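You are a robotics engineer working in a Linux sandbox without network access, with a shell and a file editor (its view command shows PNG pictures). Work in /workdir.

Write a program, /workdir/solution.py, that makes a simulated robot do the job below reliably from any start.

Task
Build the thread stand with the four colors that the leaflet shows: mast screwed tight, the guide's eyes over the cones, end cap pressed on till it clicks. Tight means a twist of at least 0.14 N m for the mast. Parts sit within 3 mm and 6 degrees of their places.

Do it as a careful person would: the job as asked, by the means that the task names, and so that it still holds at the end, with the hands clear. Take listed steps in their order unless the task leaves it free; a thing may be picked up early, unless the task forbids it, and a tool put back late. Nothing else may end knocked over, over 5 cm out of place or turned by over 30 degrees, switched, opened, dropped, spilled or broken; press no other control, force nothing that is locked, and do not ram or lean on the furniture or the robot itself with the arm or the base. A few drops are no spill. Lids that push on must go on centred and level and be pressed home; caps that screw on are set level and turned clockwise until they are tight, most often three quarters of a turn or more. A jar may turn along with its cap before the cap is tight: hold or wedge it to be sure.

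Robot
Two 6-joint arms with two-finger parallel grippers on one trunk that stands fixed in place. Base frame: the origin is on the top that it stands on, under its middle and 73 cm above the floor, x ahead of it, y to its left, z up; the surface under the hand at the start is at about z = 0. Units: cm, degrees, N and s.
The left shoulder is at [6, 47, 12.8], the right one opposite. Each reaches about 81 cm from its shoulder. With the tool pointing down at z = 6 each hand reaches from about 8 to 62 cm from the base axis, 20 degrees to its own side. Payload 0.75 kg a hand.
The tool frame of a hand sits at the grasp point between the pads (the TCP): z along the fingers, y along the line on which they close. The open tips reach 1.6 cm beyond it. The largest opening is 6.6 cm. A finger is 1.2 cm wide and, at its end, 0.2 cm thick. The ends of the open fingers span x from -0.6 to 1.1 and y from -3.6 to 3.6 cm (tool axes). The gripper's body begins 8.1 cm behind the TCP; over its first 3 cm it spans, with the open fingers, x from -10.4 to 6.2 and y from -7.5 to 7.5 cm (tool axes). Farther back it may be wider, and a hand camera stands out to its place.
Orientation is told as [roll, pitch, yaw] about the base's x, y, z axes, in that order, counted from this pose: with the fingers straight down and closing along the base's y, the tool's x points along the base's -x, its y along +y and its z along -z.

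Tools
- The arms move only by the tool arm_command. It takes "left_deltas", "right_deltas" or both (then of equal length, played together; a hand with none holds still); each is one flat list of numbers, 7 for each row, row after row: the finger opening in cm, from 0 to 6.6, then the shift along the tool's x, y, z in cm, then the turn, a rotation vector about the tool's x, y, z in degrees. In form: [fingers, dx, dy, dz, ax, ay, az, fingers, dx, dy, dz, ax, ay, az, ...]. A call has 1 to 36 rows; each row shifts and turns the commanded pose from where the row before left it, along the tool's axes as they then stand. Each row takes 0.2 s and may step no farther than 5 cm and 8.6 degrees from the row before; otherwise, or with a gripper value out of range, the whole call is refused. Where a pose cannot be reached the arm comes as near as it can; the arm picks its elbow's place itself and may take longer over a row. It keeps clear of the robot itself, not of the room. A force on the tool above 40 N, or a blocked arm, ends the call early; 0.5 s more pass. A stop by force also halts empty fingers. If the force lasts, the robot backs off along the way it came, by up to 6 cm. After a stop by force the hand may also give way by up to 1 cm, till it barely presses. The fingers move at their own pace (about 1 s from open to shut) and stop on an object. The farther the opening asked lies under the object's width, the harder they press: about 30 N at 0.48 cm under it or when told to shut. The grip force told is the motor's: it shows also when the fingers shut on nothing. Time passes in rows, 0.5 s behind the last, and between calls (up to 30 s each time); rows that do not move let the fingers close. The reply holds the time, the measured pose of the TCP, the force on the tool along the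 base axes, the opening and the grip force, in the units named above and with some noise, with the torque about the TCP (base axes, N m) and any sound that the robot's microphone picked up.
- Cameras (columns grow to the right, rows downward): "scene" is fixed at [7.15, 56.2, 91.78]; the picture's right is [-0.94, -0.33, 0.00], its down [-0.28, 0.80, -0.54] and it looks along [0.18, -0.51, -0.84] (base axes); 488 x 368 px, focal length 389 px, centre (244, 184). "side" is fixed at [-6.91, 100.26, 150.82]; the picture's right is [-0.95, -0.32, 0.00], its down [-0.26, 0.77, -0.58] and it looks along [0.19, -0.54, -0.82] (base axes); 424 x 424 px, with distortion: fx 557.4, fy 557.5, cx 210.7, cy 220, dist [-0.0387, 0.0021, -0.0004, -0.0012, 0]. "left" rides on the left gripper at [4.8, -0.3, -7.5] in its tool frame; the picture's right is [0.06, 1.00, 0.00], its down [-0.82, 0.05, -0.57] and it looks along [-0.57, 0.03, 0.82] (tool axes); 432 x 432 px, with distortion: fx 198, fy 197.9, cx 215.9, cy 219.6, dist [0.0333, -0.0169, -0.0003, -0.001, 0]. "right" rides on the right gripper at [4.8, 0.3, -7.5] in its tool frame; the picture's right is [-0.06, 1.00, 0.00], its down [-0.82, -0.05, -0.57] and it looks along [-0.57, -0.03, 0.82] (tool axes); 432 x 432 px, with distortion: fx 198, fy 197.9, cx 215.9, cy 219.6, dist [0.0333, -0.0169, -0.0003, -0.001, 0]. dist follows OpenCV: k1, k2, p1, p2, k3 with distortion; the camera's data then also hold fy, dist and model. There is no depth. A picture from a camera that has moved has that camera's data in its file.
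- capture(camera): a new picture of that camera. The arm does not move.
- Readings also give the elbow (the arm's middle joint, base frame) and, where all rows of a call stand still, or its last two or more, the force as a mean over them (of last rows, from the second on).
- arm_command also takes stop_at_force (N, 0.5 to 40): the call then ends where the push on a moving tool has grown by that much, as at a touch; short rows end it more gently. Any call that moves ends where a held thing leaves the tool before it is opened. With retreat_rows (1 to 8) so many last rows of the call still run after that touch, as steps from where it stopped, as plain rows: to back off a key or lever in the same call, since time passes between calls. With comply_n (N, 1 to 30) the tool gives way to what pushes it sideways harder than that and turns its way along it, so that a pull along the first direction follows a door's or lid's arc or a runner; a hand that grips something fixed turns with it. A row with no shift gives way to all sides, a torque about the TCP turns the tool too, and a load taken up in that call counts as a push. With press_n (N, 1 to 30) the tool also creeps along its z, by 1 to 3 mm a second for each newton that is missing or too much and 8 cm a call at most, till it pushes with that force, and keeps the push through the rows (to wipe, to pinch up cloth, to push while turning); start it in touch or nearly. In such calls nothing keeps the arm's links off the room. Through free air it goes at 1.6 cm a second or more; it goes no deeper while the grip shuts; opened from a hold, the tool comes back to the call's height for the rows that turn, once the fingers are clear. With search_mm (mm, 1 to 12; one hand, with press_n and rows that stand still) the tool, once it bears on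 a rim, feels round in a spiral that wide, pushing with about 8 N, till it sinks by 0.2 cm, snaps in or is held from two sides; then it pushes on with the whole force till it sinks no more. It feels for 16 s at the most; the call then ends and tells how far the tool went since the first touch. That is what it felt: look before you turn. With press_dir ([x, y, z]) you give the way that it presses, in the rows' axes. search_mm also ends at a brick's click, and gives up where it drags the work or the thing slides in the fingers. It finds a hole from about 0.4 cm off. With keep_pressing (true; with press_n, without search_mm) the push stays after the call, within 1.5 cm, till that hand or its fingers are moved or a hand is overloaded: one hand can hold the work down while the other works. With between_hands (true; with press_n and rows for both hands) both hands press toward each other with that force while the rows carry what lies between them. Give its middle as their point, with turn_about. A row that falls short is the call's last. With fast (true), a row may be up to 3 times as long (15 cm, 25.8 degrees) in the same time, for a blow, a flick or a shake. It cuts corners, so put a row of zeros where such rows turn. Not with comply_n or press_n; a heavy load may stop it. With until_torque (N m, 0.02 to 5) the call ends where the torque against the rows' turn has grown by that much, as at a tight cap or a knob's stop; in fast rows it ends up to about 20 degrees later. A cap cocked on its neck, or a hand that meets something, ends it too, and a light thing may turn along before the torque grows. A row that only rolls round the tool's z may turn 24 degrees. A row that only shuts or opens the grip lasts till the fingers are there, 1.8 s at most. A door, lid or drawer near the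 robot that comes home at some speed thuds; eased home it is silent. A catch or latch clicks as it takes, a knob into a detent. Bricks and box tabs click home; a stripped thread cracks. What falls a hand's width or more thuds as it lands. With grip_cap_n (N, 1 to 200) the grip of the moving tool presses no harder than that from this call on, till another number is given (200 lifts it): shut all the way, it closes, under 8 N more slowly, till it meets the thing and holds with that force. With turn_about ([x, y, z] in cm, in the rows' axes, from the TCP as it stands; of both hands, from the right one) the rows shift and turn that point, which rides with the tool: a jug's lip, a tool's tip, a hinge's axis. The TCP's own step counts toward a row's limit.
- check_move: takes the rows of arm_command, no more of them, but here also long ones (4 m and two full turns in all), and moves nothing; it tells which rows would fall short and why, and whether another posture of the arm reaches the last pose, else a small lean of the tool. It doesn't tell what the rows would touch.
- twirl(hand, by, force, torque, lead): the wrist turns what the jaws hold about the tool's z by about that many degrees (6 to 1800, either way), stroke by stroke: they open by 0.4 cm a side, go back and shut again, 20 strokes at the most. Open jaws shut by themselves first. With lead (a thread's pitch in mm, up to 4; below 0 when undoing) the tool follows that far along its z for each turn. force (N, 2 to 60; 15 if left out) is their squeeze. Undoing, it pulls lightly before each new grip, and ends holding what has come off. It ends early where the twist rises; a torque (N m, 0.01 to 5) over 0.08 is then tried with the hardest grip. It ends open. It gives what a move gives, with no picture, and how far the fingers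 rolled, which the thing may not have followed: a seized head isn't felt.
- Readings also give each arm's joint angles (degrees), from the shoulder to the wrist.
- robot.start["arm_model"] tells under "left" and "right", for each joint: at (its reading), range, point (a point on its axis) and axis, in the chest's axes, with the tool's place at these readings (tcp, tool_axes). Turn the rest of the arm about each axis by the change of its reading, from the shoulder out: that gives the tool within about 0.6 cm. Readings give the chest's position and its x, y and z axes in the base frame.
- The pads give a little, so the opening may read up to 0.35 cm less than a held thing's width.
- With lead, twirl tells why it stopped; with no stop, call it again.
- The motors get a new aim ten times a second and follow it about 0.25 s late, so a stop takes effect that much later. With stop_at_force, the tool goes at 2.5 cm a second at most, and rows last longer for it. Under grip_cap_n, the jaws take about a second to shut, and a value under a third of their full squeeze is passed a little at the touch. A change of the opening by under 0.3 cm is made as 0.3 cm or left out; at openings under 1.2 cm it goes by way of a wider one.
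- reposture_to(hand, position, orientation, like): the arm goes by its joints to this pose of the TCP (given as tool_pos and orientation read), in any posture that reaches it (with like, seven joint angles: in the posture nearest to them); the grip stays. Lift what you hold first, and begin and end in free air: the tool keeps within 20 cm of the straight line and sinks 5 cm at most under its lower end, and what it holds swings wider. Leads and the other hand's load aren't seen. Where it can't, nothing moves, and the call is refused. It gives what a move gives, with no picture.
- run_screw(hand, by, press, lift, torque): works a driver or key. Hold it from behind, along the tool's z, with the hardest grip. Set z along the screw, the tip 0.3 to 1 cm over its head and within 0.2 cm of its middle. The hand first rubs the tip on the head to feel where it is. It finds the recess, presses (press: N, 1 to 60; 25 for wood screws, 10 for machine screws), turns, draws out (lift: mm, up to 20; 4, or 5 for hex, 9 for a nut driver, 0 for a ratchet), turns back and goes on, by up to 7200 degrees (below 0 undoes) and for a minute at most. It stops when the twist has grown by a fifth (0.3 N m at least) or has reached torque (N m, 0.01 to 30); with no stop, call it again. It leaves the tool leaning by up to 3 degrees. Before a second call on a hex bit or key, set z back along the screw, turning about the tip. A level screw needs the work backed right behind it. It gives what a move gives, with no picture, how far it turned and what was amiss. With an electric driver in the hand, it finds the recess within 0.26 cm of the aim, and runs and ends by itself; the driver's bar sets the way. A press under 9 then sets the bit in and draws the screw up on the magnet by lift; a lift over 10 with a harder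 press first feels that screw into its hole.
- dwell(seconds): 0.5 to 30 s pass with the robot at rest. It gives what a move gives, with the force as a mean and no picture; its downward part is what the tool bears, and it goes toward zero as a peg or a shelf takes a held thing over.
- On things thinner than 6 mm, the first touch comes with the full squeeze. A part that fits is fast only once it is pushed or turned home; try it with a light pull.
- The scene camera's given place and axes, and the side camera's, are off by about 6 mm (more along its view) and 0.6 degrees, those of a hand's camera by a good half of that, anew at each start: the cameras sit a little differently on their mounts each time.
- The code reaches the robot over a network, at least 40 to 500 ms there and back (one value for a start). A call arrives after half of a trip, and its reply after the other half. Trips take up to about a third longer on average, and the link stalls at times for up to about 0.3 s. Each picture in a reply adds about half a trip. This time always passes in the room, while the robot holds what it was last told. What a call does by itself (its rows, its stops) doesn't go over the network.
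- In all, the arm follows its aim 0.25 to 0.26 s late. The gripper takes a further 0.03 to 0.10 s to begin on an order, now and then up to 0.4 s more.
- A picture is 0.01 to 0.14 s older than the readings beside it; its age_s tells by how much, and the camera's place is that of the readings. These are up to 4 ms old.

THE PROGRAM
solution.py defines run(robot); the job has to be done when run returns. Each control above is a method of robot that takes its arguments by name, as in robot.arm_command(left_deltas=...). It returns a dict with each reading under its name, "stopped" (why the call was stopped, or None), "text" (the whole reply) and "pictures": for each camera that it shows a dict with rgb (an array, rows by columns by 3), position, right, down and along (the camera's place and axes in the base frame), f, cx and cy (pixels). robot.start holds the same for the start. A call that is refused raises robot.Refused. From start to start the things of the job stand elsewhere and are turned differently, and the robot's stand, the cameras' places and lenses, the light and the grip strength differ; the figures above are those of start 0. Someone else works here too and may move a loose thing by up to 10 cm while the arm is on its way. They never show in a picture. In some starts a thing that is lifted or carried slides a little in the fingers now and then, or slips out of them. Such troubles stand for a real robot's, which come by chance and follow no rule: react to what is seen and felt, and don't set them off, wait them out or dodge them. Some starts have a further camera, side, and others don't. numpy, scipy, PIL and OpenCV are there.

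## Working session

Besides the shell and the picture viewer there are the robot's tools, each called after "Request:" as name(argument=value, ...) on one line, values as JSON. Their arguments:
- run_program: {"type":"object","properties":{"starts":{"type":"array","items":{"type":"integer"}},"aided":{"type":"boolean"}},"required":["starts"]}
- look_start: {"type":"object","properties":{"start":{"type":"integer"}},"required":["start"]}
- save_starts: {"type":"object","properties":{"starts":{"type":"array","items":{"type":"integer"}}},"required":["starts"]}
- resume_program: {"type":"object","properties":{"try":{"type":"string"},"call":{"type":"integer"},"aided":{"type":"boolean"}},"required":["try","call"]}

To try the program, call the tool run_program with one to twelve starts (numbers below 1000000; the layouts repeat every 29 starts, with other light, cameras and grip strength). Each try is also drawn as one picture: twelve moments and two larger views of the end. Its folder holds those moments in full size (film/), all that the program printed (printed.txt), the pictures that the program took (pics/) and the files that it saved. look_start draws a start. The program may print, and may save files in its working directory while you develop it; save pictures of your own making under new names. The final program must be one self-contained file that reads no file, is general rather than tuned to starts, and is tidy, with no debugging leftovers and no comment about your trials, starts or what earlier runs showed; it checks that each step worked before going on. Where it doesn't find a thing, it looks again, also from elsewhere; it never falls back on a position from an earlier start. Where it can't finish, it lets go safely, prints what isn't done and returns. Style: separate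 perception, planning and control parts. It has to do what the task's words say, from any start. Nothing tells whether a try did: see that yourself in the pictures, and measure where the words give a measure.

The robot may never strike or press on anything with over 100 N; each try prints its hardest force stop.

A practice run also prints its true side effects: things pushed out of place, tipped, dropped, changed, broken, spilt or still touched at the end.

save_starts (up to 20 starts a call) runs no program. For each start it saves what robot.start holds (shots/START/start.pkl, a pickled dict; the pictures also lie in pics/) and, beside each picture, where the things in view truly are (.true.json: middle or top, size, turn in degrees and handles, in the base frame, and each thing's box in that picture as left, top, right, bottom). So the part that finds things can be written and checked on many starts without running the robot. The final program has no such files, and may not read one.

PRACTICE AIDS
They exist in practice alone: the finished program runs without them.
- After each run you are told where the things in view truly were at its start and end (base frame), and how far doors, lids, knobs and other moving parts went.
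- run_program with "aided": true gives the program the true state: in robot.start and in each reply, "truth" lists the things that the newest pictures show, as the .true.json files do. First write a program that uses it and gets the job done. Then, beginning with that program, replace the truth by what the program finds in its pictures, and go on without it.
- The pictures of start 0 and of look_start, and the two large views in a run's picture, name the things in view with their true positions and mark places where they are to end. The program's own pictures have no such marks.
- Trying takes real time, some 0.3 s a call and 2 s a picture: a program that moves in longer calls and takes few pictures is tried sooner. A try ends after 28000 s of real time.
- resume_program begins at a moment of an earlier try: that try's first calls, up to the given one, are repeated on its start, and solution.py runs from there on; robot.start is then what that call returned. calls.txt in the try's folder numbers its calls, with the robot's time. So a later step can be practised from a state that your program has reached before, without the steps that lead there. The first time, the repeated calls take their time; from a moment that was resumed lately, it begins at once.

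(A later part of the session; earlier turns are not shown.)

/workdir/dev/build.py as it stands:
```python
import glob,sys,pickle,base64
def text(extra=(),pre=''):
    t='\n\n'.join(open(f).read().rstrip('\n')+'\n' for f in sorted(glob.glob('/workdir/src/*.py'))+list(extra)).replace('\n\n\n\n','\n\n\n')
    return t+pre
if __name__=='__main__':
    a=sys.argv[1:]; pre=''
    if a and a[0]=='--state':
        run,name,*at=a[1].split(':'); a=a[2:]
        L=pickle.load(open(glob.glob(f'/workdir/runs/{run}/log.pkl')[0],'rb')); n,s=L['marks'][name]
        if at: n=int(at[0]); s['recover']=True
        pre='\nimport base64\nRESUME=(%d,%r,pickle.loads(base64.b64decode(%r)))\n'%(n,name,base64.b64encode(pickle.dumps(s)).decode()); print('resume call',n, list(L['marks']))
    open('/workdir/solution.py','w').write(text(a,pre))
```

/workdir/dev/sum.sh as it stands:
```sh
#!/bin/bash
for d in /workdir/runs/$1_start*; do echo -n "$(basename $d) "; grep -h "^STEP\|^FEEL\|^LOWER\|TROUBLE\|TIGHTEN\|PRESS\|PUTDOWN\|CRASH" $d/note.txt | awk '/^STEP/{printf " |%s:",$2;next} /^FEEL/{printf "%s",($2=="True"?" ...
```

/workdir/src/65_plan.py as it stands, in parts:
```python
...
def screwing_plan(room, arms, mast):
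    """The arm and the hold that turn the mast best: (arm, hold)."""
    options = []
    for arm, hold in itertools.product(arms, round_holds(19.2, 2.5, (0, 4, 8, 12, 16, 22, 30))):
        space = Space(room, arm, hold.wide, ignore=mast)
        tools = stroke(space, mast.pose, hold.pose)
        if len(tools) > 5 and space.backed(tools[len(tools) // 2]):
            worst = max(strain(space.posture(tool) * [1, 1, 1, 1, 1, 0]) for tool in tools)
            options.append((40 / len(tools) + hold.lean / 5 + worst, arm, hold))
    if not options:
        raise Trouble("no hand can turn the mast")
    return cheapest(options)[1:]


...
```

```bash
cd /workdir && sed -n '/^SCREW/,$p' runs/042_start117/note.txt | grep -v "^TEXT" | grep "torque\|TIGHT\|refit" | cut -c1-190; python3 dev/build.py dev/rec.py; cd dev; cat dry.py | head -40
```

```text
 refit base v0 1 p[24.03  3.87  0.9 ] t0.3/163 y70.1 moved [-0.  0. -0.] 0.98/111 
 refit mast v0 1 p[20.62  5.2   4.27] t0.0/-2 y-148.4 moved [-0.08  0.09 -0.06] 0.88/129 
  #317 565.8s {'until_torque': 0.06} l n36 [21.02, 4.26, 23.62] [3.2, 2.9, 173.0] F[-0.9, 3.9, -10.6] T[-0.2, -0.07, 0.03] g2.52/10 
  #318 568.2s {'until_torque': 0.06} l n7 [21.01, 4.22, 23.65] [0.3, 4.4, 128.6] F[0.2, 0.1, -6.8] T[0.03, -0.03, 0.03] g2.52/10 
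  #327 596.6s {'until_torque': 0.06} l n36 [20.88, 4.25, 23.24] [1.6, 2.0, 173.0] F[-2.3, 3.5, 0.9] T[-0.24, -0.09, 0.07] g2.52/10 
  #328 599.0s {'until_torque': 0.06} l n7 [20.91, 4.3, 23.22] [-0.4, 2.5, 128.8] F[0.7, -4.6, 6.8] T[0.21, 0.2, 0.04] g2.52/10 
  #335 628.6s {'until_torque': 0.06} l n36 [20.99, 4.25, 22.64] [1.6, 1.9, 173.4] F[0.6, -2.9, 8.8] T[0.23, 0.1, 0.06] g2.28/10 
  #336 631.0s {'until_torque': 0.06} l n7 [20.98, 4.24, 22.61] [-0.1, 2.5, 129.1] F[0.7, -0.6, 6.0] T[0.16, 0.14, 0.08] g2.28/10 
  #345 663.1s {'until_torque': 0.06} l n36 [21.04, 4.25, 23.83] [2.8, 2.8, 173.3] F[-1.6, 2.8, -8.3] T[-0.06, -0.13, 0.05] g2.52/10 
  #346 665.5s {'until_torque': 0.06} l n7 [21.0, 4.23, 23.84] [0.0, 3.9, 128.4] F[-0.2, -0.2, -8.8] T[0.14, 0.03, 0.05] g2.52/10 
  #354 687.8s {'until_torque': 0.06} l n36 [21.0, 4.29, 23.1] [-2.7, 0.1, 36.4] F[0.3, -1.6, -0.2] T[0.12, 0.0, -0.11] g2.54/10 stopped in row 7 (left hand): the torque grew by the amount as
TIGHTEN True left [-0.15  0.03  0.27] lean 0.68
 refit base v1 1 p[24.02  3.84  0.91] t0.3/163 y70.1 moved [-0.01 -0.02  0.  ] 0.99/84 
 refit mast v1 1 p[20.59  5.09  3.78] t0.3/12 y70.1 moved [ 0.11 -0.03  0.09] 0.90/128 
"""Kinematic dry run of the planning on all layouts."""
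from t17 import *
import traceback
KN={'cone stand base':BASE,'cone holder':HOLDER,'mast':MAST,'peg block':PEG_BLOCK,'end cap':CAP,'thread guide':GUIDE,'leaflet':LEAFLET,**{c+' thread cone':CONES[c] for c in THREAD_COLOURS}}
def parts_of(s):
    T=truth(s); out=[]; tb=[t for t in T if t['name']=='green work board'][0]
    for t in T:
        sh=KN.get(t['name'])
        if sh is None: continue
        x,y,z=t['centre']; z0=t['foot_top_z'][0]; tilt=t.get('tilt',0)
        if sh is LEAFLET: p=flat_pose(x,y,0,t['yaw']+90)@Pose((-9.9,0,0))
        elif sh is BASE:
            p=flat_pose(x,y,.9,t['yaw']); p=p.turned([0,-tilt,0],np.array([21,y,.9])); p=p.shifted(np.r_[(np.array([x,y,z])-p(sh.middle))[:2],0])
        elif sh is GUIDE: p=flat_pose(x,y,z0,t['yaw'])@Pose((0,2.85,0))
        elif sh is PEG_BLOCK: p=flat_pose(x,y,z0,t['yaw'])
        elif tilt>45:
            p=Pose(R=rot(UP*(AZ+(94 if sh is CAP else -81)))@rot([0,tilt,0])); g=.9*(abs(y-tb['centre'][1])<45 and abs(x-34.5)<13.5); p=p.shifted(np.array([x,y,0])-p(sh.middle)*[1,1,0]); p=p.raised(g-p(sh.corners)[:,2].min())
        elif tilt>0:
            p=Pose(R=rot([-tilt*np.sign(y),0,0])); p=p.shifted(np.array([x,y,z])-p(sh.middle))
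        else: p=flat_pose(x,y,z0)
        out.append(Part(sh,p))
    return tb['centre'],out
class Robot: pass
class DryHands(Hands):
    def send(self,rows,**o): return False
    def follow(self,paths,speed=3.5,free=True,**o):
        for a,p in paths.items():
            self.rows+=len(a.paced(p,speed))+3; a.read_q=p[-1]-self.calibration.offsets(a.hand,p[-1]); a.opening=a.grip or a.opening
            if a.load and a.load.shape in(MAST,GUIDE):
                t=max((a.place(q)[0]@a.load.pose).tilt for q in p)
                if t>15: log.append('tilt%d'%t)
        if 'until_torque' in o: self.turn+=1; return self.turn>2
    def set_grip(self,a,o,**k): a.grip=o; a.opening=o or self.w
class V: pass
Hands.look=lambda self,a: (lambda v:(setattr(v,"tool",a.pose),v)[1])(V())
class Dry(Assembler):
    def look(self,a): v=V(); v.tool=a.pose; return v
    def pick(self,part,arm,hold,tool,lift):
        self.hands.w=hold.width; log.append('%s%d'%(arm.hand[0].upper(),hold.lean)+('h' if part.shape is GUIDE and hold.width>2 else 'b' if part.shape is GUIDE and hold.width<1 else '')); super().pick(part,arm,hold,tool,lift)
    def insert(self,arm,step,tool):
```

```bash
cd /workdir && sed -i 's/round_holds(19.2, 2.5, (0, 4, 8, 12, 16, 22, 30))/round_holds(19.4, 2.5, (0, 4, 8, 12, 16, 22, 30))/' src/65_plan.py && cd dev && python3 dry.py 3 12 16 18 20 21 24 25 27 28 2>&1 | cut -c1-200; cd .. && python3 dev/build.py dev/rec.py
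```

```text
3 18s/416s |L0|L0|L0|L20|cR20|cR0|cR52>(13,-31)R0|cR0|M L22 t50 screw R0/320|G R0>(37,-20)R29h (c7 e36) tilt17|C  i3L29 domer10/e47 barr0
12 14s/355s |L0|L0|L0|L20|cR29|cR10|cR0|cR0|M L14 t70 screw L11/150|G L10h>(43,26)L29 (c7 e42)|C  i3L20 domel20/e46 barr0
16 21s/405s |L0|L0|L0|L20|cR29|cR10|cR0|cR0|M L14 t70 screw L21/170|G L10h>(43,26)L29 (c7 e42)|C  i3L55>(13,-13) !4 i3L20 domel20/e46 barr0
18 15s/353s |L0|L0|L0|L20|cR29|cR10|cR0|cR0|M L14 t70 screw L11/150|G L10h>(43,26)L29 (c7 e42)|C  i3L20 domel20/e46 barr0
20 16s/382s |L0|L0|L0|L20|cR0>(13,5)L0|cR10|cR0|cR0|M L14 t70 screw L21/170|G L0>(40,26)L29 (c7 e42)|C  i3L20 domel20/e46 barr0
21 14s/388s |L0|L0|L10|L0>(16,-6)R0|cR20|cR0|cR0|cR0|M L22 t40 screw R15/180|G R0>(40,-19) !4R20|C  i3L29 domer20/e50 barl0
24 14s/371s |L0|L0|L0|L20|cR29|cR10|cR0|cR0|M L14 t70 screw L11/150|G R10>(37,-17)R40 (c12 e32) tilt18|C  i3L20 domel20/e46 barr0
25 15s/394s |L0|L0|L10|L10>(16,-10)R0|cR20|cR0|cR0|cR0|M L22 t40 screw R15/180|G R0>(34,-41)R20 tilt23|C  i3L29 domer20/e50 barl0
27 15s/350s |L0|L0|L0|L20|cR29|cR10|cR0|cR0|M L14 t70 screw L11/150|G L10h>(43,26)L29 (c7 e42)|C  i3L20 domel20/e46 barr0
28 17s/396s |L0|L0|L0|L20|cR0>(13,5)L0|cR10|cR0|cR0|M L14 t70 screw L21/170|G L10h>(31,25)L29 (c7 e43) tilt19|C  i3L20 domel20/e46 barr0
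```

Request:
run_program(starts=[127,131,133,134,135,137,139,140,141,142,143,144])

```text
start 127: the program ran to its end; ended at 763 s after 473 calls; force stops 0; side effects: none; picture: runs/043_start127/film.png
truly, at the start (base frame, cm): cone stand base middle [26.0, 1.6, 4.8], turned 72.0 degrees; cone holder middle [44.1, 36.6, 3.0], turned 103.0 degrees; cone holder middle [26.0, 32.8, 3.0], turned -90.0 degrees; cone holder middle [34.8, 24.0, 3.0], turned -90.0 degrees; cone holder middle [40.4, 46.6, 3.0], turned 80.0 degrees; blue thread cone middle [33.1, -32.3, 6.1], turned 98.0 degrees; white thread cone middle [43.6, -29.1, 6.1], turned -146.0 degrees; black thread cone middle [32.2, -41.6, 6.1], turned 92.0 degrees; beige thread cone middle [35.0, -19.5, 6.1], turned -90.0 degrees; thread guide middle [43.4, 4.7, 1.6], turned -93.0 degrees; mast middle [27.0, 41.8, 13.8], turned -90.0 degrees; end cap middle [41.5, 27.9, 1.9], turned 123.0 degrees; red thread cone middle [26.0, -28.5, 6.1], turned -90.0 degrees; green work board middle [34.5, 2.0, 0.5], turned -90.0 degrees; leaflet middle [62.7, 13.9, 13.3], turned -90.0 degrees; peg block middle [27.0, 41.8, 2.5], turned -90.0 degrees
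truly, at the end (base frame, cm): cone stand base middle [25.9, 1.6, 4.8], turned 72.0 degrees; cone holder middle [29.5, 4.4, 4.6], turned 56.0 degrees; cone holder middle [31.8, 11.5, 4.6], turned 167.0 degrees; cone holder middle [24.9, -9.8, 4.6], turned -95.0 degrees; cone holder middle [27.2, -2.7, 4.6], turned 2.0 degrees; blue thread cone middle [24.9, -9.8, 8.1], turned -156.0 degrees; white thread cone middle [27.3, -2.6, 8.1], turned -128.0 degrees; black thread cone middle [29.5, 4.3, 8.1], turned 111.0 degrees; beige thread cone middle [31.9, 11.6, 8.1], turned -39.0 degrees; thread guide middle [25.1, 1.8, 24.4], turned 71.0 degrees; mast middle [22.4, 2.8, 15.0], turned -157.0 degrees; end cap middle [22.4, 2.8, 26.1], turned 103.0 degrees; red thread cone middle [26.0, -28.5, 6.1], turned -90.0 degrees; peg block middle [27.0, 41.8, 2.5], turned -90.0 degrees
The leaflet shows: blue, white, black, beige
white cone: a white cone is no longer where it was
The thread stand is built.

start 131: the program ran to its end; ended at 663 s after 421 calls; force stops 0; side effects: none; picture: runs/043_start131/film.png
truly, at the start (base frame, cm): cone stand base middle [23.1, 10.9, 4.7], turned -118.0 degrees; cone holder middle [26.0, 34.0, 3.0], turned -90.0 degrees; cone holder middle [26.0, 42.8, 3.0], turned -90.0 degrees; cone holder middle [34.8, 34.0, 3.0], turned -90.0 degrees; cone holder middle [45.1, 52.6, 3.0], turned 179.0 degrees; blue thread cone middle [43.0, -17.2, 6.1], turned 98.0 degrees; white thread cone middle [33.6, -30.8, 6.1], turned -76.0 degrees; black thread cone middle [26.0, -27.5, 6.1], turned -90.0 degrees; beige thread cone middle [35.0, -9.5, 6.1], turned -90.0 degrees; thread guide middle [43.2, 12.0, 1.6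], turned -90.0 degrees; mast middle [27.0, 51.8, 13.8], turned -90.0 degrees; end cap middle [44.3, 47.2, 1.9], turned 6.0 degrees; red thread cone middle [26.0, -18.5, 6.1], turned -90.0 degrees; green work board middle [34.5, 12.0, 0.5], turned -90.0 degrees; leaflet middle [60.5, 24.9, 13.3], turned -90.0 degrees; peg block middle [27.0, 51.8, 2.5], turned -90.0 degrees
truly, at the end (base frame, cm): cone stand base middle [23.0, 10.9, 4.7], turned -118.0 degrees; cone holder middle [22.5, 15.4, 4.4], turned -130.0 degrees; cone holder middle [15.5, 2.2, 3.9], turned -107.0 degrees; cone holder middle [25.9, 22.0, 4.6], turned -128.0 degrees; cone holder middle [19.0, 8.8, 4.1], turned 63.0 degrees; blue thread cone middle [25.7, 22.1, 8.2], turned 128.0 degrees; white thread cone middle [22.2, 15.5, 7.9], turned -113.0 degrees; black thread cone middle [18.7, 8.9, 7.7], turned -57.0 degrees; beige thread cone middle [15.3, 2.3, 7.4], turned -62.0 degrees; thread guide middle [22.3, 10.6, 24.3], turned -117.0 degrees; mast middle [25.5, 9.2, 15.0], turned -163.0 degrees; end cap middle [24.7, 9.2, 26.2], turned -144.0 degrees; red thread cone middle [26.0, -18.5, 6.1], turned -90.0 degrees; peg block middle [27.0, 51.8, 2.5], turned -90.0 degrees; green work board middle [34.5, 12.0, 0.5], turned -90.0 degrees; leaflet middle [60.5, 24.9, 13.3], turned -90.0 degrees
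The leaflet shows: blue, white, black, beige
The thread stand is built.

start 133: the program ran to its end; ended at 611 s after 404 calls; force stops 0; side effects: none; picture: runs/043_start133/film.png
truly, at the start (base frame, cm): cone stand base middle [20.3, 0.8, 4.4], turned 56.0 degrees; cone holder middle [26.6, 24.3, 3.0], turned -90.0 degrees; cone holder middle [35.3, 32.4, 3.0], turned -163.0 degrees; cone holder middle [35.4, 24.3, 3.0], turned -90.0 degrees; cone holder middle [45.9, 32.1, 3.0], turned -120.0 degrees; blue thread cone middle [36.6, -36.7, 6.1], turned 3.0 degrees; white thread cone middle [26.6, -19.2, 6.1], turned -90.0 degrees; black thread cone middle [26.7, -37.2, 6.1], turned -90.0 degrees; beige thread cone middle [35.6, -19.2, 6.1], turned -90.0 degrees; thread guide middle [43.8, 2.3, 1.6], turned -90.0 degrees; mast middle [27.5, 42.0, 13.8], turned -92.0 degrees; end cap middle [39.3, 38.6, 1.9], turned -71.0 degrees; red thread cone middle [26.6, -28.2, 6.1], turned -90.0 degrees; green work board middle [35.1, 2.3, 0.5], turned -90.0 degrees; peg block middle [27.5, 42.1, 2.5], turned -90.0 degrees; leaflet middle [62.1, 16.7, 13.3], turned -88.0 degrees
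truly, at the end (base frame, cm): cone stand base middle [19.9, 0.9, 4.4], turned 54.0 degrees; cone holder middle [15.4, -9.6, 3.9], turned -136.0 degrees; cone holder middle [24.2, 2.5, 4.4], turned 134.0 degrees; cone holder middle [19.7, -3.6, 4.1], turned -138.0 degrees; cone holder middle [28.5, 8.5, 4.7], turned -142.0 degrees; blue thread cone middle [15.1, -9.6, 7.4], turned 60.0 degrees; white thread cone middle [19.6, -3.5, 7.7], turned -74.0 degrees; black thread cone middle [23.9, 2.6, 8.0], turned -99.0 degrees; beige thread cone middle [28.3, 8.6, 8.2], turned -49.0 degrees; thread guide middle [18.0, 1.4, 23.9], turned 54.0 degrees; mast middle [16.3, 3.1, 14.4], turned -146.0 degrees; end cap middle [15.6, 3.1, 25.5], turned -74.0 degrees; red thread cone middle [26.7, -28.2, 6.1], turned -90.0 degrees; peg block middle [27.6, 42.1, 2.5], turned -90.0 degrees
The leaflet shows: blue, white, black, beige
The thread stand is built.

start 134: the program ran to its end; ended at 872 s after 455 calls; force stops 0; side effects: none; picture: runs/043_start134/film.png
truly, at the start (base frame, cm): cone stand base middle [29.8, 2.0, 4.8], turned -90.0 degrees; cone holder middle [26.0, 24.0, 3.0], turned -90.0 degrees; cone holder middle [43.3, 31.8, 3.0], turned 160.0 degrees; cone holder middle [34.8, 24.0, 3.0], turned -90.0 degrees; cone holder middle [34.8, 32.8, 3.0], turned -90.0 degrees; blue thread cone middle [45.2, -26.3, 6.1], turned -108.0 degrees; white thread cone middle [26.0, -19.5, 6.1], turned -90.0 degrees; black thread cone middle [37.3, -39.6, 6.1], turned -73.0 degrees; beige thread cone middle [35.0, -19.5, 6.1], turned -90.0 degrees; thread guide middle [43.2, 2.0, 1.6], turned -90.0 degrees; mast middle [27.0, 41.8, 13.8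], turned -90.0 degrees; end cap middle [42.3, 39.1, 1.9], turned 100.0 degrees; red thread cone middle [26.0, -28.5, 6.1], turned -90.0 degrees; green work board middle [34.5, 2.0, 0.5], turned -90.0 degrees; peg block middle [27.0, 41.8, 2.5], turned -90.0 degrees; leaflet middle [62.6, 15.3, 13.3], turned -89.0 degrees
truly, at the end (base frame, cm): cone stand base middle [29.8, 2.0, 4.8], turned -90.0 degrees; cone holder middle [27.3, 5.8, 4.6], turned -107.0 degrees; cone holder middle [27.3, -1.7, 4.6], turned 142.0 degrees; cone holder middle [27.4, 13.2, 4.6], turned -110.0 degrees; cone holder middle [27.4, -9.2, 4.6], turned -171.0 degrees; blue thread cone middle [27.5, 13.3, 8.1], turned -80.0 degrees; white thread cone middle [27.4, 5.9, 8.1], turned 15.0 degrees; black thread cone middle [27.4, -1.8, 8.1], turned -27.0 degrees; beige thread cone middle [27.4, -9.4, 8.1], turned -71.0 degrees; thread guide middle [30.7, 2.1, 24.4], turned -90.0 degrees; mast middle [33.5, 2.0, 15.0], turned -135.0 degrees; end cap middle [33.5, 2.0, 26.1], turned 31.0 degrees; red thread cone middle [26.0, -28.5, 6.1], turned -90.0 degrees; peg block middle [27.0, 41.8, 2.5], turned -90.0 degrees
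The leaflet shows: blue, white, black, beige
The thread stand is built.

start 135: the program ran to its end; ended at 742 s after 501 calls; force stops 0; side effects: none; picture: runs/043_start135/film.png
truly, at the start (base frame, cm): cone stand base middle [22.7, 2.4, 4.8], turned 84.0 degrees; cone holder middle [42.1, 38.2, 3.0], turned 125.0 degrees; cone holder middle [42.6, 30.7, 3.0], turned -177.0 degrees; cone holder middle [34.8, 24.0, 3.0], turned -90.0 degrees; cone holder middle [34.8, 32.8, 3.0], turned -90.0 degrees; blue thread cone middle [31.6, -42.0, 6.1], turned 153.0 degrees; white thread cone middle [42.9, -31.0, 6.1], turned 126.0 degrees; black thread cone middle [46.8, -21.3, 6.1], turned 153.0 degrees; beige thread cone middle [35.0, -19.5, 6.1], turned -90.0 degrees; thread guide middle [36.4, 3.0, 1.6], turned 91.0 degrees; mast middle [27.0, 41.8, 13.8], turned -90.0 degrees; end cap middle [40.3, 48.3, 1.4], turned 100.0 degrees; red thread cone middle [26.0, -28.5, 6.1], turned -90.0 degrees; green work board middle [34.5, 2.0, 0.5], turned -90.0 degrees; leaflet middle [61.8, 13.1, 13.3], turned -91.0 degrees; peg block middle [27.0, 41.8, 2.5], turned -90.0 degrees
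truly, at the end (base frame, cm): cone stand base middle [22.6, 2.4, 4.8], turned 84.0 degrees; cone holder middle [25.5, 5.9, 4.6], turned 69.0 degrees; cone holder middle [24.8, -1.6, 4.6], turned 168.0 degrees; cone holder middle [24.0, -9.0, 4.6], turned -71.0 degrees; cone holder middle [26.3, 13.3, 4.6], turned -115.0 degrees; blue thread cone middle [24.1, -8.9, 8.1], turned -152.0 degrees; white thread cone middle [24.7, -1.5, 8.1], turned 160.0 degrees; black thread cone middle [25.6, 6.0, 8.1], turned -177.0 degrees; beige thread cone middle [26.2, 13.2, 8.1], turned -35.0 degrees; thread guide middle [21.8, 2.4, 24.4], turned 84.0 degrees; mast middle [19.0, 2.8, 15.0], turned -139.0 degrees; end cap middle [19.0, 2.8, 26.1], turned -6.0 degrees; red thread cone middle [26.0, -28.5, 6.1], turned -90.0 degrees; peg block middle [27.0, 41.8, 2.5], turned -90.0 degrees
The leaflet shows: blue, white, black, beige
thread guide: stopped in row 6 (left hand): the held thing left the tool; the commanded pose is now the measured one
The thread stand is built.

start 137: the program ran to its end; ended at 798 s after 584 calls; force stops 0; side effects: none; picture: runs/043_start137/film.png
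truly, at the start (base frame, cm): cone stand base middle [29.8, -3.0, 4.8], turned -90.0 degrees; cone holder middle [26.0, 19.0, 3.0], turned -90.0 degrees; cone holder middle [39.1, 27.7, 3.0], turned -1.0 degrees; cone holder middle [34.6, 16.8, 3.0], turned -1.0 degrees; cone holder middle [45.0, 37.2, 3.0], turned 126.0 degrees; blue thread cone middle [43.5, -28.2, 6.1], turned 54.0 degrees; white thread cone middle [26.0, -24.5, 6.1], turned -90.0 degrees; black thread cone middle [39.4, -37.4, 6.1], turned 13.0 degrees; beige thread cone middle [35.0, -24.5, 6.1], turned -90.0 degrees; thread guide middle [43.9, -4.5, 1.6], turned 96.0 degrees; mast middle [27.0, 36.8, 13.8], turned -90.0 degrees; end cap middle [32.9, 40.5, 1.9], turned -107.0 degrees; red thread cone middle [26.0, -33.5, 6.1], turned -90.0 degrees; green work board middle [34.5, -3.0, 0.5], turned -90.0 degrees; leaflet middle [60.9, 10.8, 13.3], turned -90.0 degrees; peg block middle [27.0, 36.8, 2.5], turned -90.0 degrees
truly, at the end (base frame, cm): cone stand base middle [29.8, -3.0, 4.8], turned -90.0 degrees; cone holder middle [27.3, -6.7, 4.6], turned -95.0 degrees; cone holder middle [27.3, 0.8, 4.6], turned -43.0 degrees; cone holder middle [27.3, 8.3, 4.6], turned -10.0 degrees; cone holder middle [27.3, -14.3, 4.6], turned -21.0 degrees; blue thread cone middle [27.4, 8.4, 8.1], turned -42.0 degrees; white thread cone middle [27.3, 0.9, 8.1], turned -91.0 degrees; black thread cone middle [27.3, -6.7, 8.1], turned 65.0 degrees; beige thread cone middle [27.3, -14.4, 8.1], turned -64.0 degrees; thread guide middle [30.6, -2.9, 24.4], turned -90.0 degrees; mast middle [33.5, -3.0, 15.0], turned -136.0 degrees; end cap middle [33.5, -3.0, 26.1], turned -22.0 degrees; red thread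 cone middle [26.0, -33.5, 6.1], turned -90.0 degrees; peg block middle [27.0, 36.8, 2.5], turned -90.0 degrees
The leaflet shows: blue, white, black, beige
The thread stand is built.

start 139: the program ran to its end; ended at 633 s after 424 calls; force stops 0; side effects: none; picture: runs/043_start139/film.png
truly, at the start (base frame, cm): cone stand base middle [23.2, 13.8, 4.8], turned 92.0 degrees; cone holder middle [46.6, 40.0, 3.0], turned -82.0 degrees; cone holder middle [26.7, 42.3, 3.0], turned -90.0 degrees; cone holder middle [34.2, 7.7, 3.0], turned 111.0 degrees; cone holder middle [43.1, 50.6, 3.0], turned 76.0 degrees; blue thread cone middle [36.4, -27.6, 6.1], turned 59.0 degrees; white thread cone middle [26.2, -10.0, 6.1], turned -90.0 degrees; black thread cone middle [42.4, -13.9, 6.1], turned -176.0 degrees; beige thread cone middle [35.2, -10.0, 6.1], turned -90.0 degrees; thread guide middle [43.6, 11.4, 1.6], turned -90.0 degrees; mast middle [27.7, 51.3, 13.8], turned -90.0 degrees; end cap middle [36.5, 56.4, 1.9], turned 156.0 degrees; red thread cone middle [26.2, -19.0, 6.1], turned -90.0 degrees; green work board middle [34.9, 11.5, 0.5], turned -90.0 degrees; leaflet middle [62.2, 15.8, 13.3], turned -93.0 degrees; peg block middle [27.7, 51.3, 2.5], turned -90.0 degrees
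truly, at the end (base frame, cm): cone stand base middle [23.2, 13.8, 4.8], turned 92.0 degrees; cone holder middle [25.9, 10.1, 4.6], turned -100.0 degrees; cone holder middle [25.4, 25.1, 4.6], turned -170.0 degrees; cone holder middle [25.6, 17.6, 4.6], turned 24.0 degrees; cone holder middle [26.1, 2.7, 4.6], turned 18.0 degrees; blue thread cone middle [26.1, 2.7, 8.1], turned 37.0 degrees; white thread cone middle [25.9, 9.9, 8.1], turned -110.0 degrees; black thread cone middle [25.7, 17.6, 8.1], turned -174.0 degrees; beige thread cone middle [25.5, 25.0, 8.1], turned -85.0 degrees; thread guide middle [22.3, 13.8, 24.4], turned 92.0 degrees; mast middle [19.5, 13.7, 15.0], turned -175.0 degrees; end cap middle [19.5, 13.7, 26.1], turned 100.0 degrees; red thread cone middle [26.2, -18.9, 6.1], turned -90.0 degrees; peg block middle [27.7, 51.4, 2.5], turned -90.0 degrees; green work board middle [34.9, 11.5, 0.5], turned -90.0 degrees
The leaflet shows: blue, white, black, beige
The thread stand is built.

start 140: the program ran to its end; ended at 932 s after 638 calls; force stops 1, the hardest at 40 N; side effects: none; picture: runs/043_start140/film.png
truly, at the start (base frame, cm): cone stand base middle [29.8, 2.0, 4.8], turned -90.0 degrees; cone holder middle [44.3, 36.9, 3.0], turned -86.0 degrees; cone holder middle [26.0, 32.8, 3.0], turned -90.0 degrees; cone holder middle [35.6, 21.9, 3.0], turned 48.0 degrees; cone holder middle [36.1, 48.2, 2.7], turned 89.0 degrees; blue thread cone middle [44.4, -22.0, 6.1], turned 3.0 degrees; white thread cone middle [26.0, -19.5, 6.1], turned -90.0 degrees; black thread cone middle [38.0, -30.4, 6.1], turned 166.0 degrees; beige thread cone middle [35.0, -19.5, 6.1], turned -90.0 degrees; thread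 guide middle [44.1, -1.3, 1.6], turned -97.0 degrees; mast middle [27.0, 41.8, 13.8], turned -90.0 degrees; end cap middle [42.9, 44.3, 1.9], turned -25.0 degrees; green work board middle [34.5, 2.0, 0.5], turned -90.0 degrees; red thread cone middle [26.0, -28.5, 6.1], turned -90.0 degrees; leaflet middle [63.6, 17.2, 13.3], turned -90.0 degrees; peg block middle [27.0, 41.8, 2.5], turned -90.0 degrees
truly, at the end (base frame, cm): cone stand base middle [29.8, 2.0, 4.8], turned -90.0 degrees; cone holder middle [27.4, 5.8, 4.6], turned -145.0 degrees; cone holder middle [27.3, -9.2, 4.6], turned -165.0 degrees; cone holder middle [27.3, 13.3, 4.6], turned 40.0 degrees; cone holder middle [27.4, -1.7, 4.6], turned 2.0 degrees; blue thread cone middle [27.3, 13.5, 8.1], turned -66.0 degrees; white thread cone middle [27.3, 5.7, 8.1], turned 11.0 degrees; black thread cone middle [27.3, -1.6, 8.1], turned -155.0 degrees; beige thread cone middle [27.4, -9.1, 8.1], turned -81.0 degrees; thread guide middle [30.7, 2.0, 24.4], turned -90.0 degrees; mast middle [33.5, 2.0, 15.0], turned -128.0 degrees; end cap middle [33.5, 2.0, 26.1], turned -65.0 degrees; red thread cone middle [26.0, -28.5, 6.1], turned -90.0 degrees; peg block middle [27.0, 41.8, 2.5], turned -90.0 degrees
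The leaflet shows: blue, white, black, beige
cone holder: a cone holder is no longer where it was
end cap: the end cap does not click
end cap: stopped in row 3 (left hand): the force on the tool passed its limit at 40 N (the readings are from after the stop); the commanded pose is now the measured one
The thread stand is built.

start 141: the program ran to its end; ended at 782 s after 448 calls; force stops 0; side effects: none; picture: runs/043_start141/film.png
truly, at the start (base frame, cm): cone stand base middle [29.8, -3.0, 4.8], turned -90.0 degrees; cone holder middle [26.0, 19.0, 3.0], turned -90.0 degrees; cone holder middle [26.0, 27.8, 3.0], turned -90.0 degrees; cone holder middle [34.8, 19.0, 3.0], turned -90.0 degrees; cone holder middle [46.1, 32.1, 3.0], turned -156.0 degrees; blue thread cone middle [45.1, -26.0, 6.1], turned 19.0 degrees; white thread cone middle [26.0, -24.5, 6.1], turned -90.0 degrees; black thread cone middle [34.6, -44.2, 6.1], turned 62.0 degrees; beige thread cone middle [35.0, -24.5, 6.1], turned -90.0 degrees; thread guide middle [43.2, -3.0, 1.6], turned -90.0 degrees; mast middle [27.0, 36.8, 13.8], turned -90.0 degrees; end cap middle [44.9, 38.3, 1.9], turned 91.0 degrees; green work board middle [34.5, -3.0, 0.5], turned -90.0 degrees; red thread cone middle [26.0, -33.5, 6.1], turned -90.0 degrees; leaflet middle [62.4, 11.6, 13.3], turned -89.0 degrees; peg block middle [27.0, 36.8, 2.5], turned -90.0 degrees
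truly, at the end (base frame, cm): cone stand base middle [29.8, -3.0, 4.8], turned -90.0 degrees; cone holder middle [27.4, 0.8, 4.6], turned -100.0 degrees; cone holder middle [27.3, -14.2, 4.6], turned -177.0 degrees; cone holder middle [27.4, 8.2, 4.6], turned -101.0 degrees; cone holder middle [27.3, -6.7, 4.6], turned 168.0 degrees; blue thread cone middle [27.4, 8.3, 8.1], turned 11.0 degrees; white thread cone middle [27.3, 0.9, 8.1], turned -60.0 degrees; black thread cone middle [27.4, -6.7, 8.1], turned 128.0 degrees; beige thread cone middle [27.3, -14.0, 8.1], turned -80.0 degrees; thread guide middle [30.7, -2.9, 24.4], turned -90.0 degrees; mast middle [33.5, -3.0, 15.0], turned -121.0 degrees; end cap middle [33.5, -3.0, 26.1], turned -8.0 degrees; red thread cone middle [26.0, -33.5, 6.1], turned -90.0 degrees; peg block middle [27.0, 36.8, 2.5], turned -90.0 degrees
The leaflet shows: blue, white, black, beige
The thread stand is built.

start 142: the program ran to its end; ended at 725 s after 481 calls; force stops 0; side effects: none; picture: runs/043_start142/film.png
truly, at the start (base frame, cm): cone stand base middle [23.7, 8.7, 4.7], turned 115.0 degrees; cone holder middle [26.0, 29.0, 3.0], turned -90.0 degrees; cone holder middle [26.0, 37.8, 3.0], turned -90.0 degrees; cone holder middle [34.8, 29.0, 3.0], turned -90.0 degrees; cone holder middle [40.9, 44.6, 3.0], turned -7.0 degrees; blue thread cone middle [44.2, -18.8, 6.1], turned 20.0 degrees; white thread cone middle [26.0, -14.5, 6.1], turned -90.0 degrees; black thread cone middle [34.6, -32.8, 6.1], turned -46.0 degrees; beige thread cone middle [35.0, -14.5, 6.1], turned -90.0 degrees; thread guide middle [43.2, 7.0, 1.6], turned -90.0 degrees; mast middle [27.0, 46.8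, 13.8], turned -90.0 degrees; end cap middle [45.6, 34.6, 1.9], turned 115.0 degrees; leaflet middle [61.8, 21.7, 13.3], turned -87.0 degrees; peg block middle [27.0, 46.8, 2.5], turned -90.0 degrees; red thread cone middle [26.0, -23.5, 6.1], turned -90.0 degrees; green work board middle [34.5, 7.0, 0.5], turned -90.0 degrees
truly, at the end (base frame, cm): cone stand base middle [23.7, 8.6, 4.7], turned 115.0 degrees; cone holder middle [24.3, 13.1, 4.6], turned -119.0 degrees; cone holder middle [21.2, 19.8, 4.5], turned 159.0 degrees; cone holder middle [30.7, -0.5, 4.7], turned -83.0 degrees; cone holder middle [27.5, 6.2, 4.6], turned -62.0 degrees; blue thread cone middle [30.5, -0.3, 8.3], turned 22.0 degrees; white thread cone middle [27.3, 6.3, 8.2], turned -66.0 degrees; black thread cone middle [24.1, 13.2, 8.1], turned -50.0 degrees; beige thread cone middle [21.1, 19.7, 8.1], turned -72.0 degrees; thread guide middle [21.9, 7.9, 24.2], turned 114.0 degrees; mast middle [19.8, 6.9, 14.7], turned -148.0 degrees; end cap middle [19.3, 6.7, 25.9], turned 41.0 degrees; red thread cone middle [26.0, -23.5, 6.1], turned -90.0 degrees; peg block middle [27.0, 46.8, 2.5], turned -90.0 degrees; green work board middle [34.5, 7.0, 0.5], turned -90.0 degrees
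The leaflet shows: blue, white, black, beige
cone holder: a cone holder is no longer where it was
The thread stand is built.

start 143: the program ran to its end; ended at 906 s after 623 calls; force stops 1, the hardest at 44 N; side effects: none; picture: runs/043_start143/film.png
truly, at the start (base frame, cm): cone stand base middle [29.8, 2.0, 4.8], turned -90.0 degrees; cone holder middle [26.0, 24.0, 3.0], turned -90.0 degrees; cone holder middle [26.0, 32.8, 3.0], turned -90.0 degrees; cone holder middle [34.8, 24.0, 3.0], turned -90.0 degrees; cone holder middle [41.1, 33.4, 3.0], turned -59.0 degrees; blue thread cone middle [32.7, -38.4, 6.1], turned -156.0 degrees; white thread cone middle [26.0, -19.5, 6.1], turned -90.0 degrees; black thread cone middle [45.5, -22.0, 6.1], turned -169.0 degrees; beige thread cone middle [35.0, -19.5, 6.1], turned -90.0 degrees; thread guide middle [43.2, 2.0, 1.6], turned -90.0 degrees; mast middle [27.0, 41.8, 13.8], turned -90.0 degrees; end cap middle [21.1, 18.3, 1.9], turned -45.0 degrees; red thread cone middle [26.0, -28.5, 6.1], turned -90.0 degrees; green work board middle [34.5, 2.0, 0.5], turned -90.0 degrees; peg block middle [27.0, 41.8, 2.5], turned -90.0 degrees; leaflet middle [62.1, 21.5, 13.3], turned -93.0 degrees
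truly, at the end (base frame, cm): cone stand base middle [29.8, 2.0, 4.8], turned -90.0 degrees; cone holder middle [27.2, -1.7, 4.6], turned -109.0 degrees; cone holder middle [27.2, -9.2, 4.6], turned -169.0 degrees; cone holder middle [27.3, 13.3, 4.6], turned -110.0 degrees; cone holder middle [27.3, 5.9, 4.6], turned -91.0 degrees; blue thread cone middle [27.4, 13.5, 8.1], turned -106.0 degrees; white thread cone middle [27.3, 6.0, 8.1], turned -87.0 degrees; black thread cone middle [27.2, -1.7, 8.1], turned -132.0 degrees; beige thread cone middle [27.1, -9.2, 8.1], turned -77.0 degrees; thread guide middle [30.7, 2.0, 24.4], turned -91.0 degrees; mast middle [33.5, 2.0, 15.0], turned -129.0 degrees; end cap middle [33.5, 2.0, 26.1], turned -135.0 degrees; red thread cone middle [26.0, -28.5, 6.1], turned -90.0 degrees; peg block middle [27.0, 41.8, 2.5], turned -90.0 degrees
The leaflet shows: blue, white, black, beige
blue cone: the blue cone is not where it was
end cap: stopped in row 3 (left hand): the force on the tool passed its limit at 44 N (the readings are from after the stop); the commanded pose is now the measured one
The thread stand is built.

start 144: the program ran to its end; ended at 742 s after 497 calls; force stops 1, the hardest at 40 N; side effects: none; picture: runs/043_start144/film.png
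truly, at the start (base frame, cm): cone stand base middle [29.8, 2.0, 4.8], turned -90.0 degrees; cone holder middle [43.4, 36.1, 3.0], turned 151.0 degrees; cone holder middle [44.5, 26.9, 3.0], turned 18.0 degrees; cone holder middle [34.8, 24.0, 3.0], turned -90.0 degrees; cone holder middle [35.2, 39.7, 3.0], turned -168.0 degrees; blue thread cone middle [35.0, -28.5, 6.1], turned -90.0 degrees; white thread cone middle [43.2, -25.5, 6.1], turned 67.0 degrees; black thread cone middle [38.6, -37.6, 6.1], turned 7.0 degrees; beige thread cone middle [35.0, -19.5, 6.1], turned -90.0 degrees; thread guide middle [43.2, 2.0, 1.6], turned -90.0 degrees; mast middle [27.0, 41.8, 13.8], turned -90.0 degrees; end cap middle [24.0, 50.3, 1.0], turned 131.0 degrees; green work board middle [34.5, 2.0, 0.5], turned -90.0 degrees; red thread cone middle [26.0, -28.5, 6.1], turned -90.0 degrees; leaflet middle [60.0, 18.5, 13.3], turned -89.0 degrees; peg block middle [27.0, 41.8, 2.5], turned -90.0 degrees
truly, at the end (base frame, cm): cone stand base middle [29.8, 2.0, 4.8], turned -90.0 degrees; cone holder middle [27.3, 5.7, 4.6], turned 148.0 degrees; cone holder middle [27.4, -1.7, 4.6], turned 10.0 degrees; cone holder middle [27.4, 13.3, 4.6], turned -101.0 degrees; cone holder middle [27.3, -9.2, 4.6], turned -55.0 degrees; blue thread cone middle [27.4, 13.3, 8.1], turned -57.0 degrees; white thread cone middle [27.2, 5.9, 8.1], turned 74.0 degrees; black thread cone middle [27.5, -1.7, 8.1], turned 56.0 degrees; beige thread cone middle [27.3, -9.1, 8.1], turned -82.0 degrees; thread guide middle [30.6, 1.9, 24.4], turned -89.0 degrees; mast middle [33.5, 2.0, 15.0], turned -136.0 degrees; end cap middle [33.5, 2.0, 26.1], turned -154.0 degrees; red thread cone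 middle [26.0, -28.5, 6.1], turned -90.0 degrees; peg block middle [26.9, 41.9, 2.5], turned -90.0 degrees
The leaflet shows: blue, white, black, beige
end cap: stopped in row 3 (left hand): the force on the tool passed its limit at 40 N (the readings are from after the stop); the commanded pose is now the measured one
The thread stand is built.
```

```bash
cd /workdir && dev/sum.sh 043; for r in 140 143 144; do echo == $r; sed -n '/^STEP 10/,$p' runs/043_start$r/note.txt | sed -n '/^LOWER/,$p' | grep -v " n1 \|^   \|travelled" | grep "DOME\|FEEL\|TROUBLE\|PRESS\| n3 \|heard\|refit end\|SEATED" | cut -c1-170 | head -48; done
```

```text
043_start127  |0:+ |1:+ |2:+ |3:+ |4:+ |5:!+ |6:+ |7:>+ |8:-+TFTT |9:>+ |10:+-PT CALLS 473 MB 275 cpu 59.66
      1 TROUBLE a white cone is no longer where it was ['pick', 'look', 'check']
043_start131  |0:+ |1:+ |2:+ |3:+ |4:>+ |5:+ |6:+ |7:+ |8:-+TT |9:+ |10:+-PT CALLS 421 MB 268 cpu 53.62
043_start133  |0:+ |1:+ |2:+ |3:+ |4:+ |5:+ |6:+ |7:+ |8:+TT |9:>+ |10:+-PT CALLS 404 MB 267 cpu 61.28
043_start134  |0:+ |1:+ |2:+ |3:+ |4:+ |5:+ |6:+ |7:+ |8:+TFTT |9:>+ |10:+-PT CALLS 455 MB 268 cpu 57.8
043_start135  |0:-+L+ |1:+ |2:+ |3:+ |4:+ |5:+ |6:+ |7:>+ |8:-+TT |9:!>+ |10:+-PT CALLS 501 MB 268 cpu 69.25
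      1 TROUBLE stopped in row 6 (left hand): the held thing left the tool; the commanded pose is now the measured one
043_start137  |0:+ |1:+ |2:+ |3:>+ |4:-+ |5:-+ |6:+ |7:+ |8:--+TFTFTFTFTT |9:>-+ |10:--+-PT CALLS 584 MB 269 cpu 54.75
043_start139  |0:+ |1:+ |2:+ |3:+ |4:+ |5:+ |6:>+ |7:+ |8:-+TT |9:+ |10:+-PT CALLS 424 MB 267 cpu 59.18
043_start140  |0:!+ |1:+ |2:+ |3:---+ |4:+ |5:+ |6:+ |7:+ |8:--+TFTT |9:>+ |10:-+-!-!-PT CALLS 638 MB 273 cpu 70.64
      1 TROUBLE a cone holder is no longer where it was ['pick', 'look', 'check']
      1 TROUBLE the end cap does not click ['persist', 'do', 'press_cap']
      1 TROUBLE stopped in row 3 (left hand): the force on the tool passed its limit at 40 N (the readings are from af
043_start141  |0:+ |1:+ |2:+ |3:>+ |4:+ |5:+ |6:+ |7:+ |8:+TFTT |9:>+ |10:+-PT CALLS 448 MB 267 cpu 53.29
043_start142  |0:+ |1:+L+ |2:!+ |3:+ |4:+ |5:+ |6:+ |7:>+ |8:---+TT |9:+ |10:+-PT CALLS 481 MB 275 cpu 64.03
      1 TROUBLE a cone holder is no longer where it was ['pick', 'look', 'check']
043_start143  |0:+ |1:+ |2:-+ |3:+ |4:!+ |5:-+ |6:+ |7:+ |8:-------+TFTT |9:>+ |10:+-!-PT CALLS 623 MB 275 cpu 72.64
      1 TROUBLE the blue cone is not where it was ['persist', 'do', 'fit', 'pick']
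      1 TROUBLE stopped in row 3 (left hand): the force on the tool passed its limit at 44 N (the readings are from af
043_start144  |0:+ |1:+ |2:+ |3:-+ |4:+ |5:--+ |6:+ |7:+ |8:-+TT |9:>+ |10:+-!-PT CALLS 497 MB 267 cpu 50.41
      1 TROUBLE stopped in row 3 (left hand): the force on the tool passed its limit at 40 N (the readings are from af
== 140
 refit end cap v119 1 p[33.46  2.11 25.04] t0.3/-149 y-41.4 moved [ 0.11 -0.06 -0.1 ] 0.96/44 
SEATED end cap p[ 0.13 -0.02 -0.06] t0.3/-60 y48.2
DOME
  #514 770.1s  l n3 [32.32, 3.23, 34.68] [-2.1, -21.4, -58.0] F[-6.2, 9.0, -8.9] T[-0.11, -0.14, 0.06] g2.08/0 
 refit end cap v120 1 p[33.47  2.11 25.01] t0.6/-151 y-41.4 moved [ 0.01 -0.   -0.03] 0.98/43 
FEEL False off [0.02 0.04] h [0.6  0.55 0.42 0.33 0.12 0.11 0.1 ] side [0.13 0.15 0.02 0.02 0.04 0.09 0.08] Fz 6.4
  #524 779.9s  l n3 [33.43, 1.49, 29.23] [-1.8, -21.3, -57.5] F[-0.5, 0.0, 11.7] T[-0.05, 0.01, -0.02] g0.00/26 
  #525 781.2s  l n3 [33.42, 1.5, 29.22] [-1.8, -21.3, -57.5] F[2.5, -3.6, 17.9] T[-0.09, 0.02, -0.01] g0.00/26 
  #526 782.4s  l n3 [33.39, 1.52, 29.2] [-1.8, -21.3, -57.6] F[1.5, -4.0, 19.2] T[-0.12, -0.13, 0.01] g0.00/25 
  #527 783.6s  l n3 [33.38, 1.53, 29.21] [-1.8, -21.2, -57.6] F[-0.2, 1.2, 16.7] T[-0.2, -0.18, 0.02] g0.00/25 
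  #528 784.8s  l n3 [33.38, 1.53, 29.19] [-1.6, -21.2, -57.6] F[6.8, -12.3, 30.6] T[0.11, 0.15, -0.05] g0.00/26 
  #529 786.0s  l n3 [33.38, 1.53, 29.19] [-1.8, -21.2, -57.6] F[7.3, -11.9, 33.7] T[0.15, -0.05, 0.04] g0.00/25 
TROUBLE the end cap does not click ['outer', 'persist', 'do', 'outer', 'press_cap']
SEATED end cap p[ 0.14 -0.02 -0.09] t0.6/-62 y48.2
DOME
 refit end cap v137 1 p[33.45  2.13 25.02] t0.7/-151 y-41.4 moved [-0.02  0.05  0.03] 0.98/44 
FEEL False off [0.05 0.02] h [0.86 0.65 0.14 0.14 0.17 0.12 0.12 0.1 ] side [0.3  0.09 0.11 0.09 0.09 0.07 0.06 0.06] Fz 8.0
  #574 844.3s  l n3 [33.4, 1.48, 29.27] [-1.8, -21.3, -57.5] F[2.6, -4.7, 15.9] T[-0.05, -0.13, 0.07] g0.00/26 
  #575 845.5s  l n3 [33.39, 1.52, 29.26] [-1.6, -21.3, -57.4] F[4.5, -5.7, 19.6] T[-0.08, -0.01, -0.03] g0.00/26 
  #576 846.7s  l n3 [33.36, 1.54, 29.24] [-1.7, -21.2, -57.5] F[6.8, -9.3, 24.1] T[0.06, -0.07, 0.05] g0.00/26 
  #577 847.9s  l n3 [33.36, 1.56, 29.23] [-1.7, -21.2, -57.3] F[6.0, -6.1, 23.5] T[-0.08, -0.01, -0.03] g0.00/26 
  #578 849.1s  l n3 [33.22, 1.48, 29.31] [-1.4, -21.5, -57.7] F[0.5, -0.8, 2.8] T[0.16, 0.17, 0.01] g0.02/1 stopped in row 3 (left hand): the force on the tool passed its
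TROUBLE stopped in row 3 (left hand): the force on the tool passed its limit at 40 N (the readings are from after the stop); the commanded pose is now the measured one ['
SEATED end cap p[ 0.09 -0.04 -0.06] t0.7/-61 y48.2
DOME
 refit end cap v154 1 p[33.49  2.11 25.01] t0.8/-152 y-41.4 moved [ 0.03 -0.03  0.01] 0.98/43 
FEEL False off [ 0.   -0.01] h [0.71 0.34 0.21 0.15 0.13 0.11] side [0.22 0.04 0.07 0.04 0.01 0.03] Fz 12.5
  #620 904.1s  l n3 [33.38, 1.44, 29.26] [-1.7, -21.9, -58.1] F[1.4, -2.0, 11.7] T[-0.17, -0.01, -0.04] g0.00/26 
  #621 905.3s  l n3 [33.37, 1.46, 29.25] [-1.7, -21.8, -58.2] F[2.4, -4.1, 18.9] T[0.01, 0.02, 0.03] g0.00/26 
  #622 906.4s  l n3 [33.3, 1.47, 29.24] [-1.8, -21.6, -58.0] F[3.8, -5.3, 20.1] T[-0.13, 0.01, -0.02] g0.00/26 
  #623 907.6s  l n3 [33.35, 1.46, 29.15] [-1.7, -21.6, -58.0] F[6.1, -13.5, 27.6] T[0.01, 0.08, 0.03] g0.00/26 
TEXT heard: snap
PRESS True
== 143
 refit end cap v127 1 p[33.15  1.51 25.03] t0.3/-165 y-89.1 moved [ 0.03 -0.06 -0.06] 0.98/44 
SEATED end cap p[ 0.15 -0.02 -0.06] t0.3/-75 y1.2
DOME
  #552 808.8s  l n3 [33.1, 3.36, 34.34] [3.8, -20.0, -69.1] F[-1.7, 4.1, -3.4] T[0.0, 0.07, -0.03] g2.11/0 
 refit end cap v128 1 p[33.17  1.55 24.99] t0.6/-164 y-89.1 moved [ 0.03  0.04 -0.03] 0.98/43 
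FEEL False off [0.06 0.1 ] h [0.89 0.56 0.36 0.26 0.18 0.11 0.12 0.12] side [0.11 0.09 0.1  0.1  0.15 0.12 0.11 0.11] Fz 1.2
  #563 819.9s  l n3 [33.77, 1.65, 28.97] [4.2, -19.7, -69.7] F[4.8, -6.8, 18.4] T[-0.03, 0.1, -0.05] g0.00/16 
  #564 821.2s  l n3 [33.77, 1.68, 28.96] [4.2, -19.6, -69.7] F[4.6, -8.2, 20.8] T[-0.02, 0.16, -0.09] g0.00/16 
  #565 822.5s  l n3 [33.76, 1.7, 28.95] [4.3, -19.9, -69.8] F[8.9, -12.8, 28.0] T[0.07, 0.15, -0.02] g0.00/17 
  #566 823.7s  l n3 [33.78, 1.73, 28.97] [4.4, -19.8, -69.7] F[-0.1, -0.8, 16.3] T[-0.38, -0.1, -0.1] g0.00/16 
  #567 825.0s  l n3 [33.78, 1.73, 28.96] [4.6, -19.7, -69.9] F[5.4, -11.3, 29.3] T[-0.1, 0.16, -0.13] g0.00/16 
  #568 826.2s  l n3 [33.77, 1.74, 28.96] [4.8, -19.7, -70.0] F[6.5, -10.4, 30.8] T[-0.28, 0.1, -0.1] g0.00/17 
  #569 827.5s  l n3 [33.77, 1.75, 28.96] [4.7, -19.6, -70.0] F[2.7, -5.2, 27.5] T[-0.44, -0.13, -0.03] g0.00/17 
  #570 828.7s  l n3 [33.64, 1.61, 29.05] [4.8, -19.9, -69.9] F[2.5, -4.5, 5.1] T[0.19, 0.1, 0.02] g0.03/0 stopped in row 3 (left hand): the force on the tool passed its l
TROUBLE stopped in row 3 (left hand): the force on the tool passed its limit at 44 N (the readings are from after the stop); the commanded pose is now the measured one ['
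SEATED end cap p[ 0.11  0.   -0.09] t0.6/-73 y1.2
DOME
 refit end cap v145 1 p[33.2   1.55 25.  ] t0.9/-162 y-89.1 moved [ 0.03 -0.01  0.02] 0.98/42 
FEEL False off [0.02 0.01] h [0.76 0.43 0.22 0.13 0.12 0.12 0.12 0.1 ] side [0.09 0.05 0.07 0.08 0.05 0.07 0.02 0.04] Fz 6.9
  #614 889.5s  l n3 [33.72, 1.56, 28.89] [4.4, -20.1, -70.3] F[4.2, -6.5, 17.0] T[-0.04, 0.15, -0.06] g0.00/14 
TEXT heard: snap
PRESS True
== 144
 refit end cap v99 1 p[33.01  2.11 25.07] t0.2/-141 y74.5 moved [ 0.1   0.01 -0.08] 0.98/44 
SEATED end cap p[ 0.13 -0.04 -0.02] t0.2/-50 y164.6
DOME
 refit end cap v100 1 p[32.98  2.08 25.03] t0.5/-154 y74.5 moved [-0.03 -0.03 -0.05] 0.98/43 
FEEL False off [-0.06  0.  ] h [1.24 0.58 0.35 0.24 0.13 0.1  0.11] side [0.05 0.08 0.26 0.08 0.06 0.07 0.06] Fz 1.6
  #438 661.5s  l n3 [33.16, 1.74, 29.25] [-0.8, -20.7, -65.5] F[-2.0, 3.0, 7.4] T[-0.12, -0.06, -0.03] g0.00/24 
  #439 662.7s  l n3 [33.13, 1.75, 29.23] [-0.8, -20.6, -65.9] F[-3.4, 3.9, 10.7] T[-0.1, -0.14, 0.05] g0.00/23 
  #440 663.9s  l n3 [33.11, 1.75, 29.21] [-0.9, -20.6, -65.5] F[-2.4, 2.2, 13.2] T[-0.2, -0.1, -0.02] g0.00/23 
  #441 665.1s  l n3 [33.12, 1.75, 29.2] [-0.9, -20.6, -65.5] F[5.7, -12.1, 26.9] T[0.2, 0.04, -0.01] g0.00/23 
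  #442 666.3s  l n3 [33.1, 1.77, 29.2] [-0.7, -20.6, -65.7] F[-0.5, -1.0, 17.2] T[-0.26, -0.15, -0.02] g0.00/23 
  #443 667.6s  l n3 [33.05, 1.75, 29.34] [-0.7, -21.0, -65.7] F[1.1, -2.1, 2.8] T[0.18, 0.09, -0.02] g0.02/1 stopped in row 3 (left hand): the force on the tool passed it
TROUBLE stopped in row 3 (left hand): the force on the tool passed its limit at 40 N (the readings are from after the stop); the commanded pose is now the measured one ['
SEATED end cap p[ 0.16 -0.06 -0.06] t0.5/-63 y164.6
DOME
 refit end cap v117 1 p[33.04  2.07 24.98] t0.8/-155 y74.5 moved [ 0.07  0.02 -0.03] 0.98/43 
FEEL False off [ 0.02 -0.05] h [1.   0.61 0.24 0.18 0.16 0.16 0.13 0.12 0.11] side [0.3  0.1  0.14 0.05 0.05 0.04 0.03 0.06 0.  ] Fz 4.4
  #488 726.0s  l n3 [33.23, 1.57, 29.17] [-0.9, -21.6, -65.7] F[4.0, -9.5, 21.2] T[0.18, 0.05, 0.02] g0.00/26 
TEXT heard: snap
PRESS True
```

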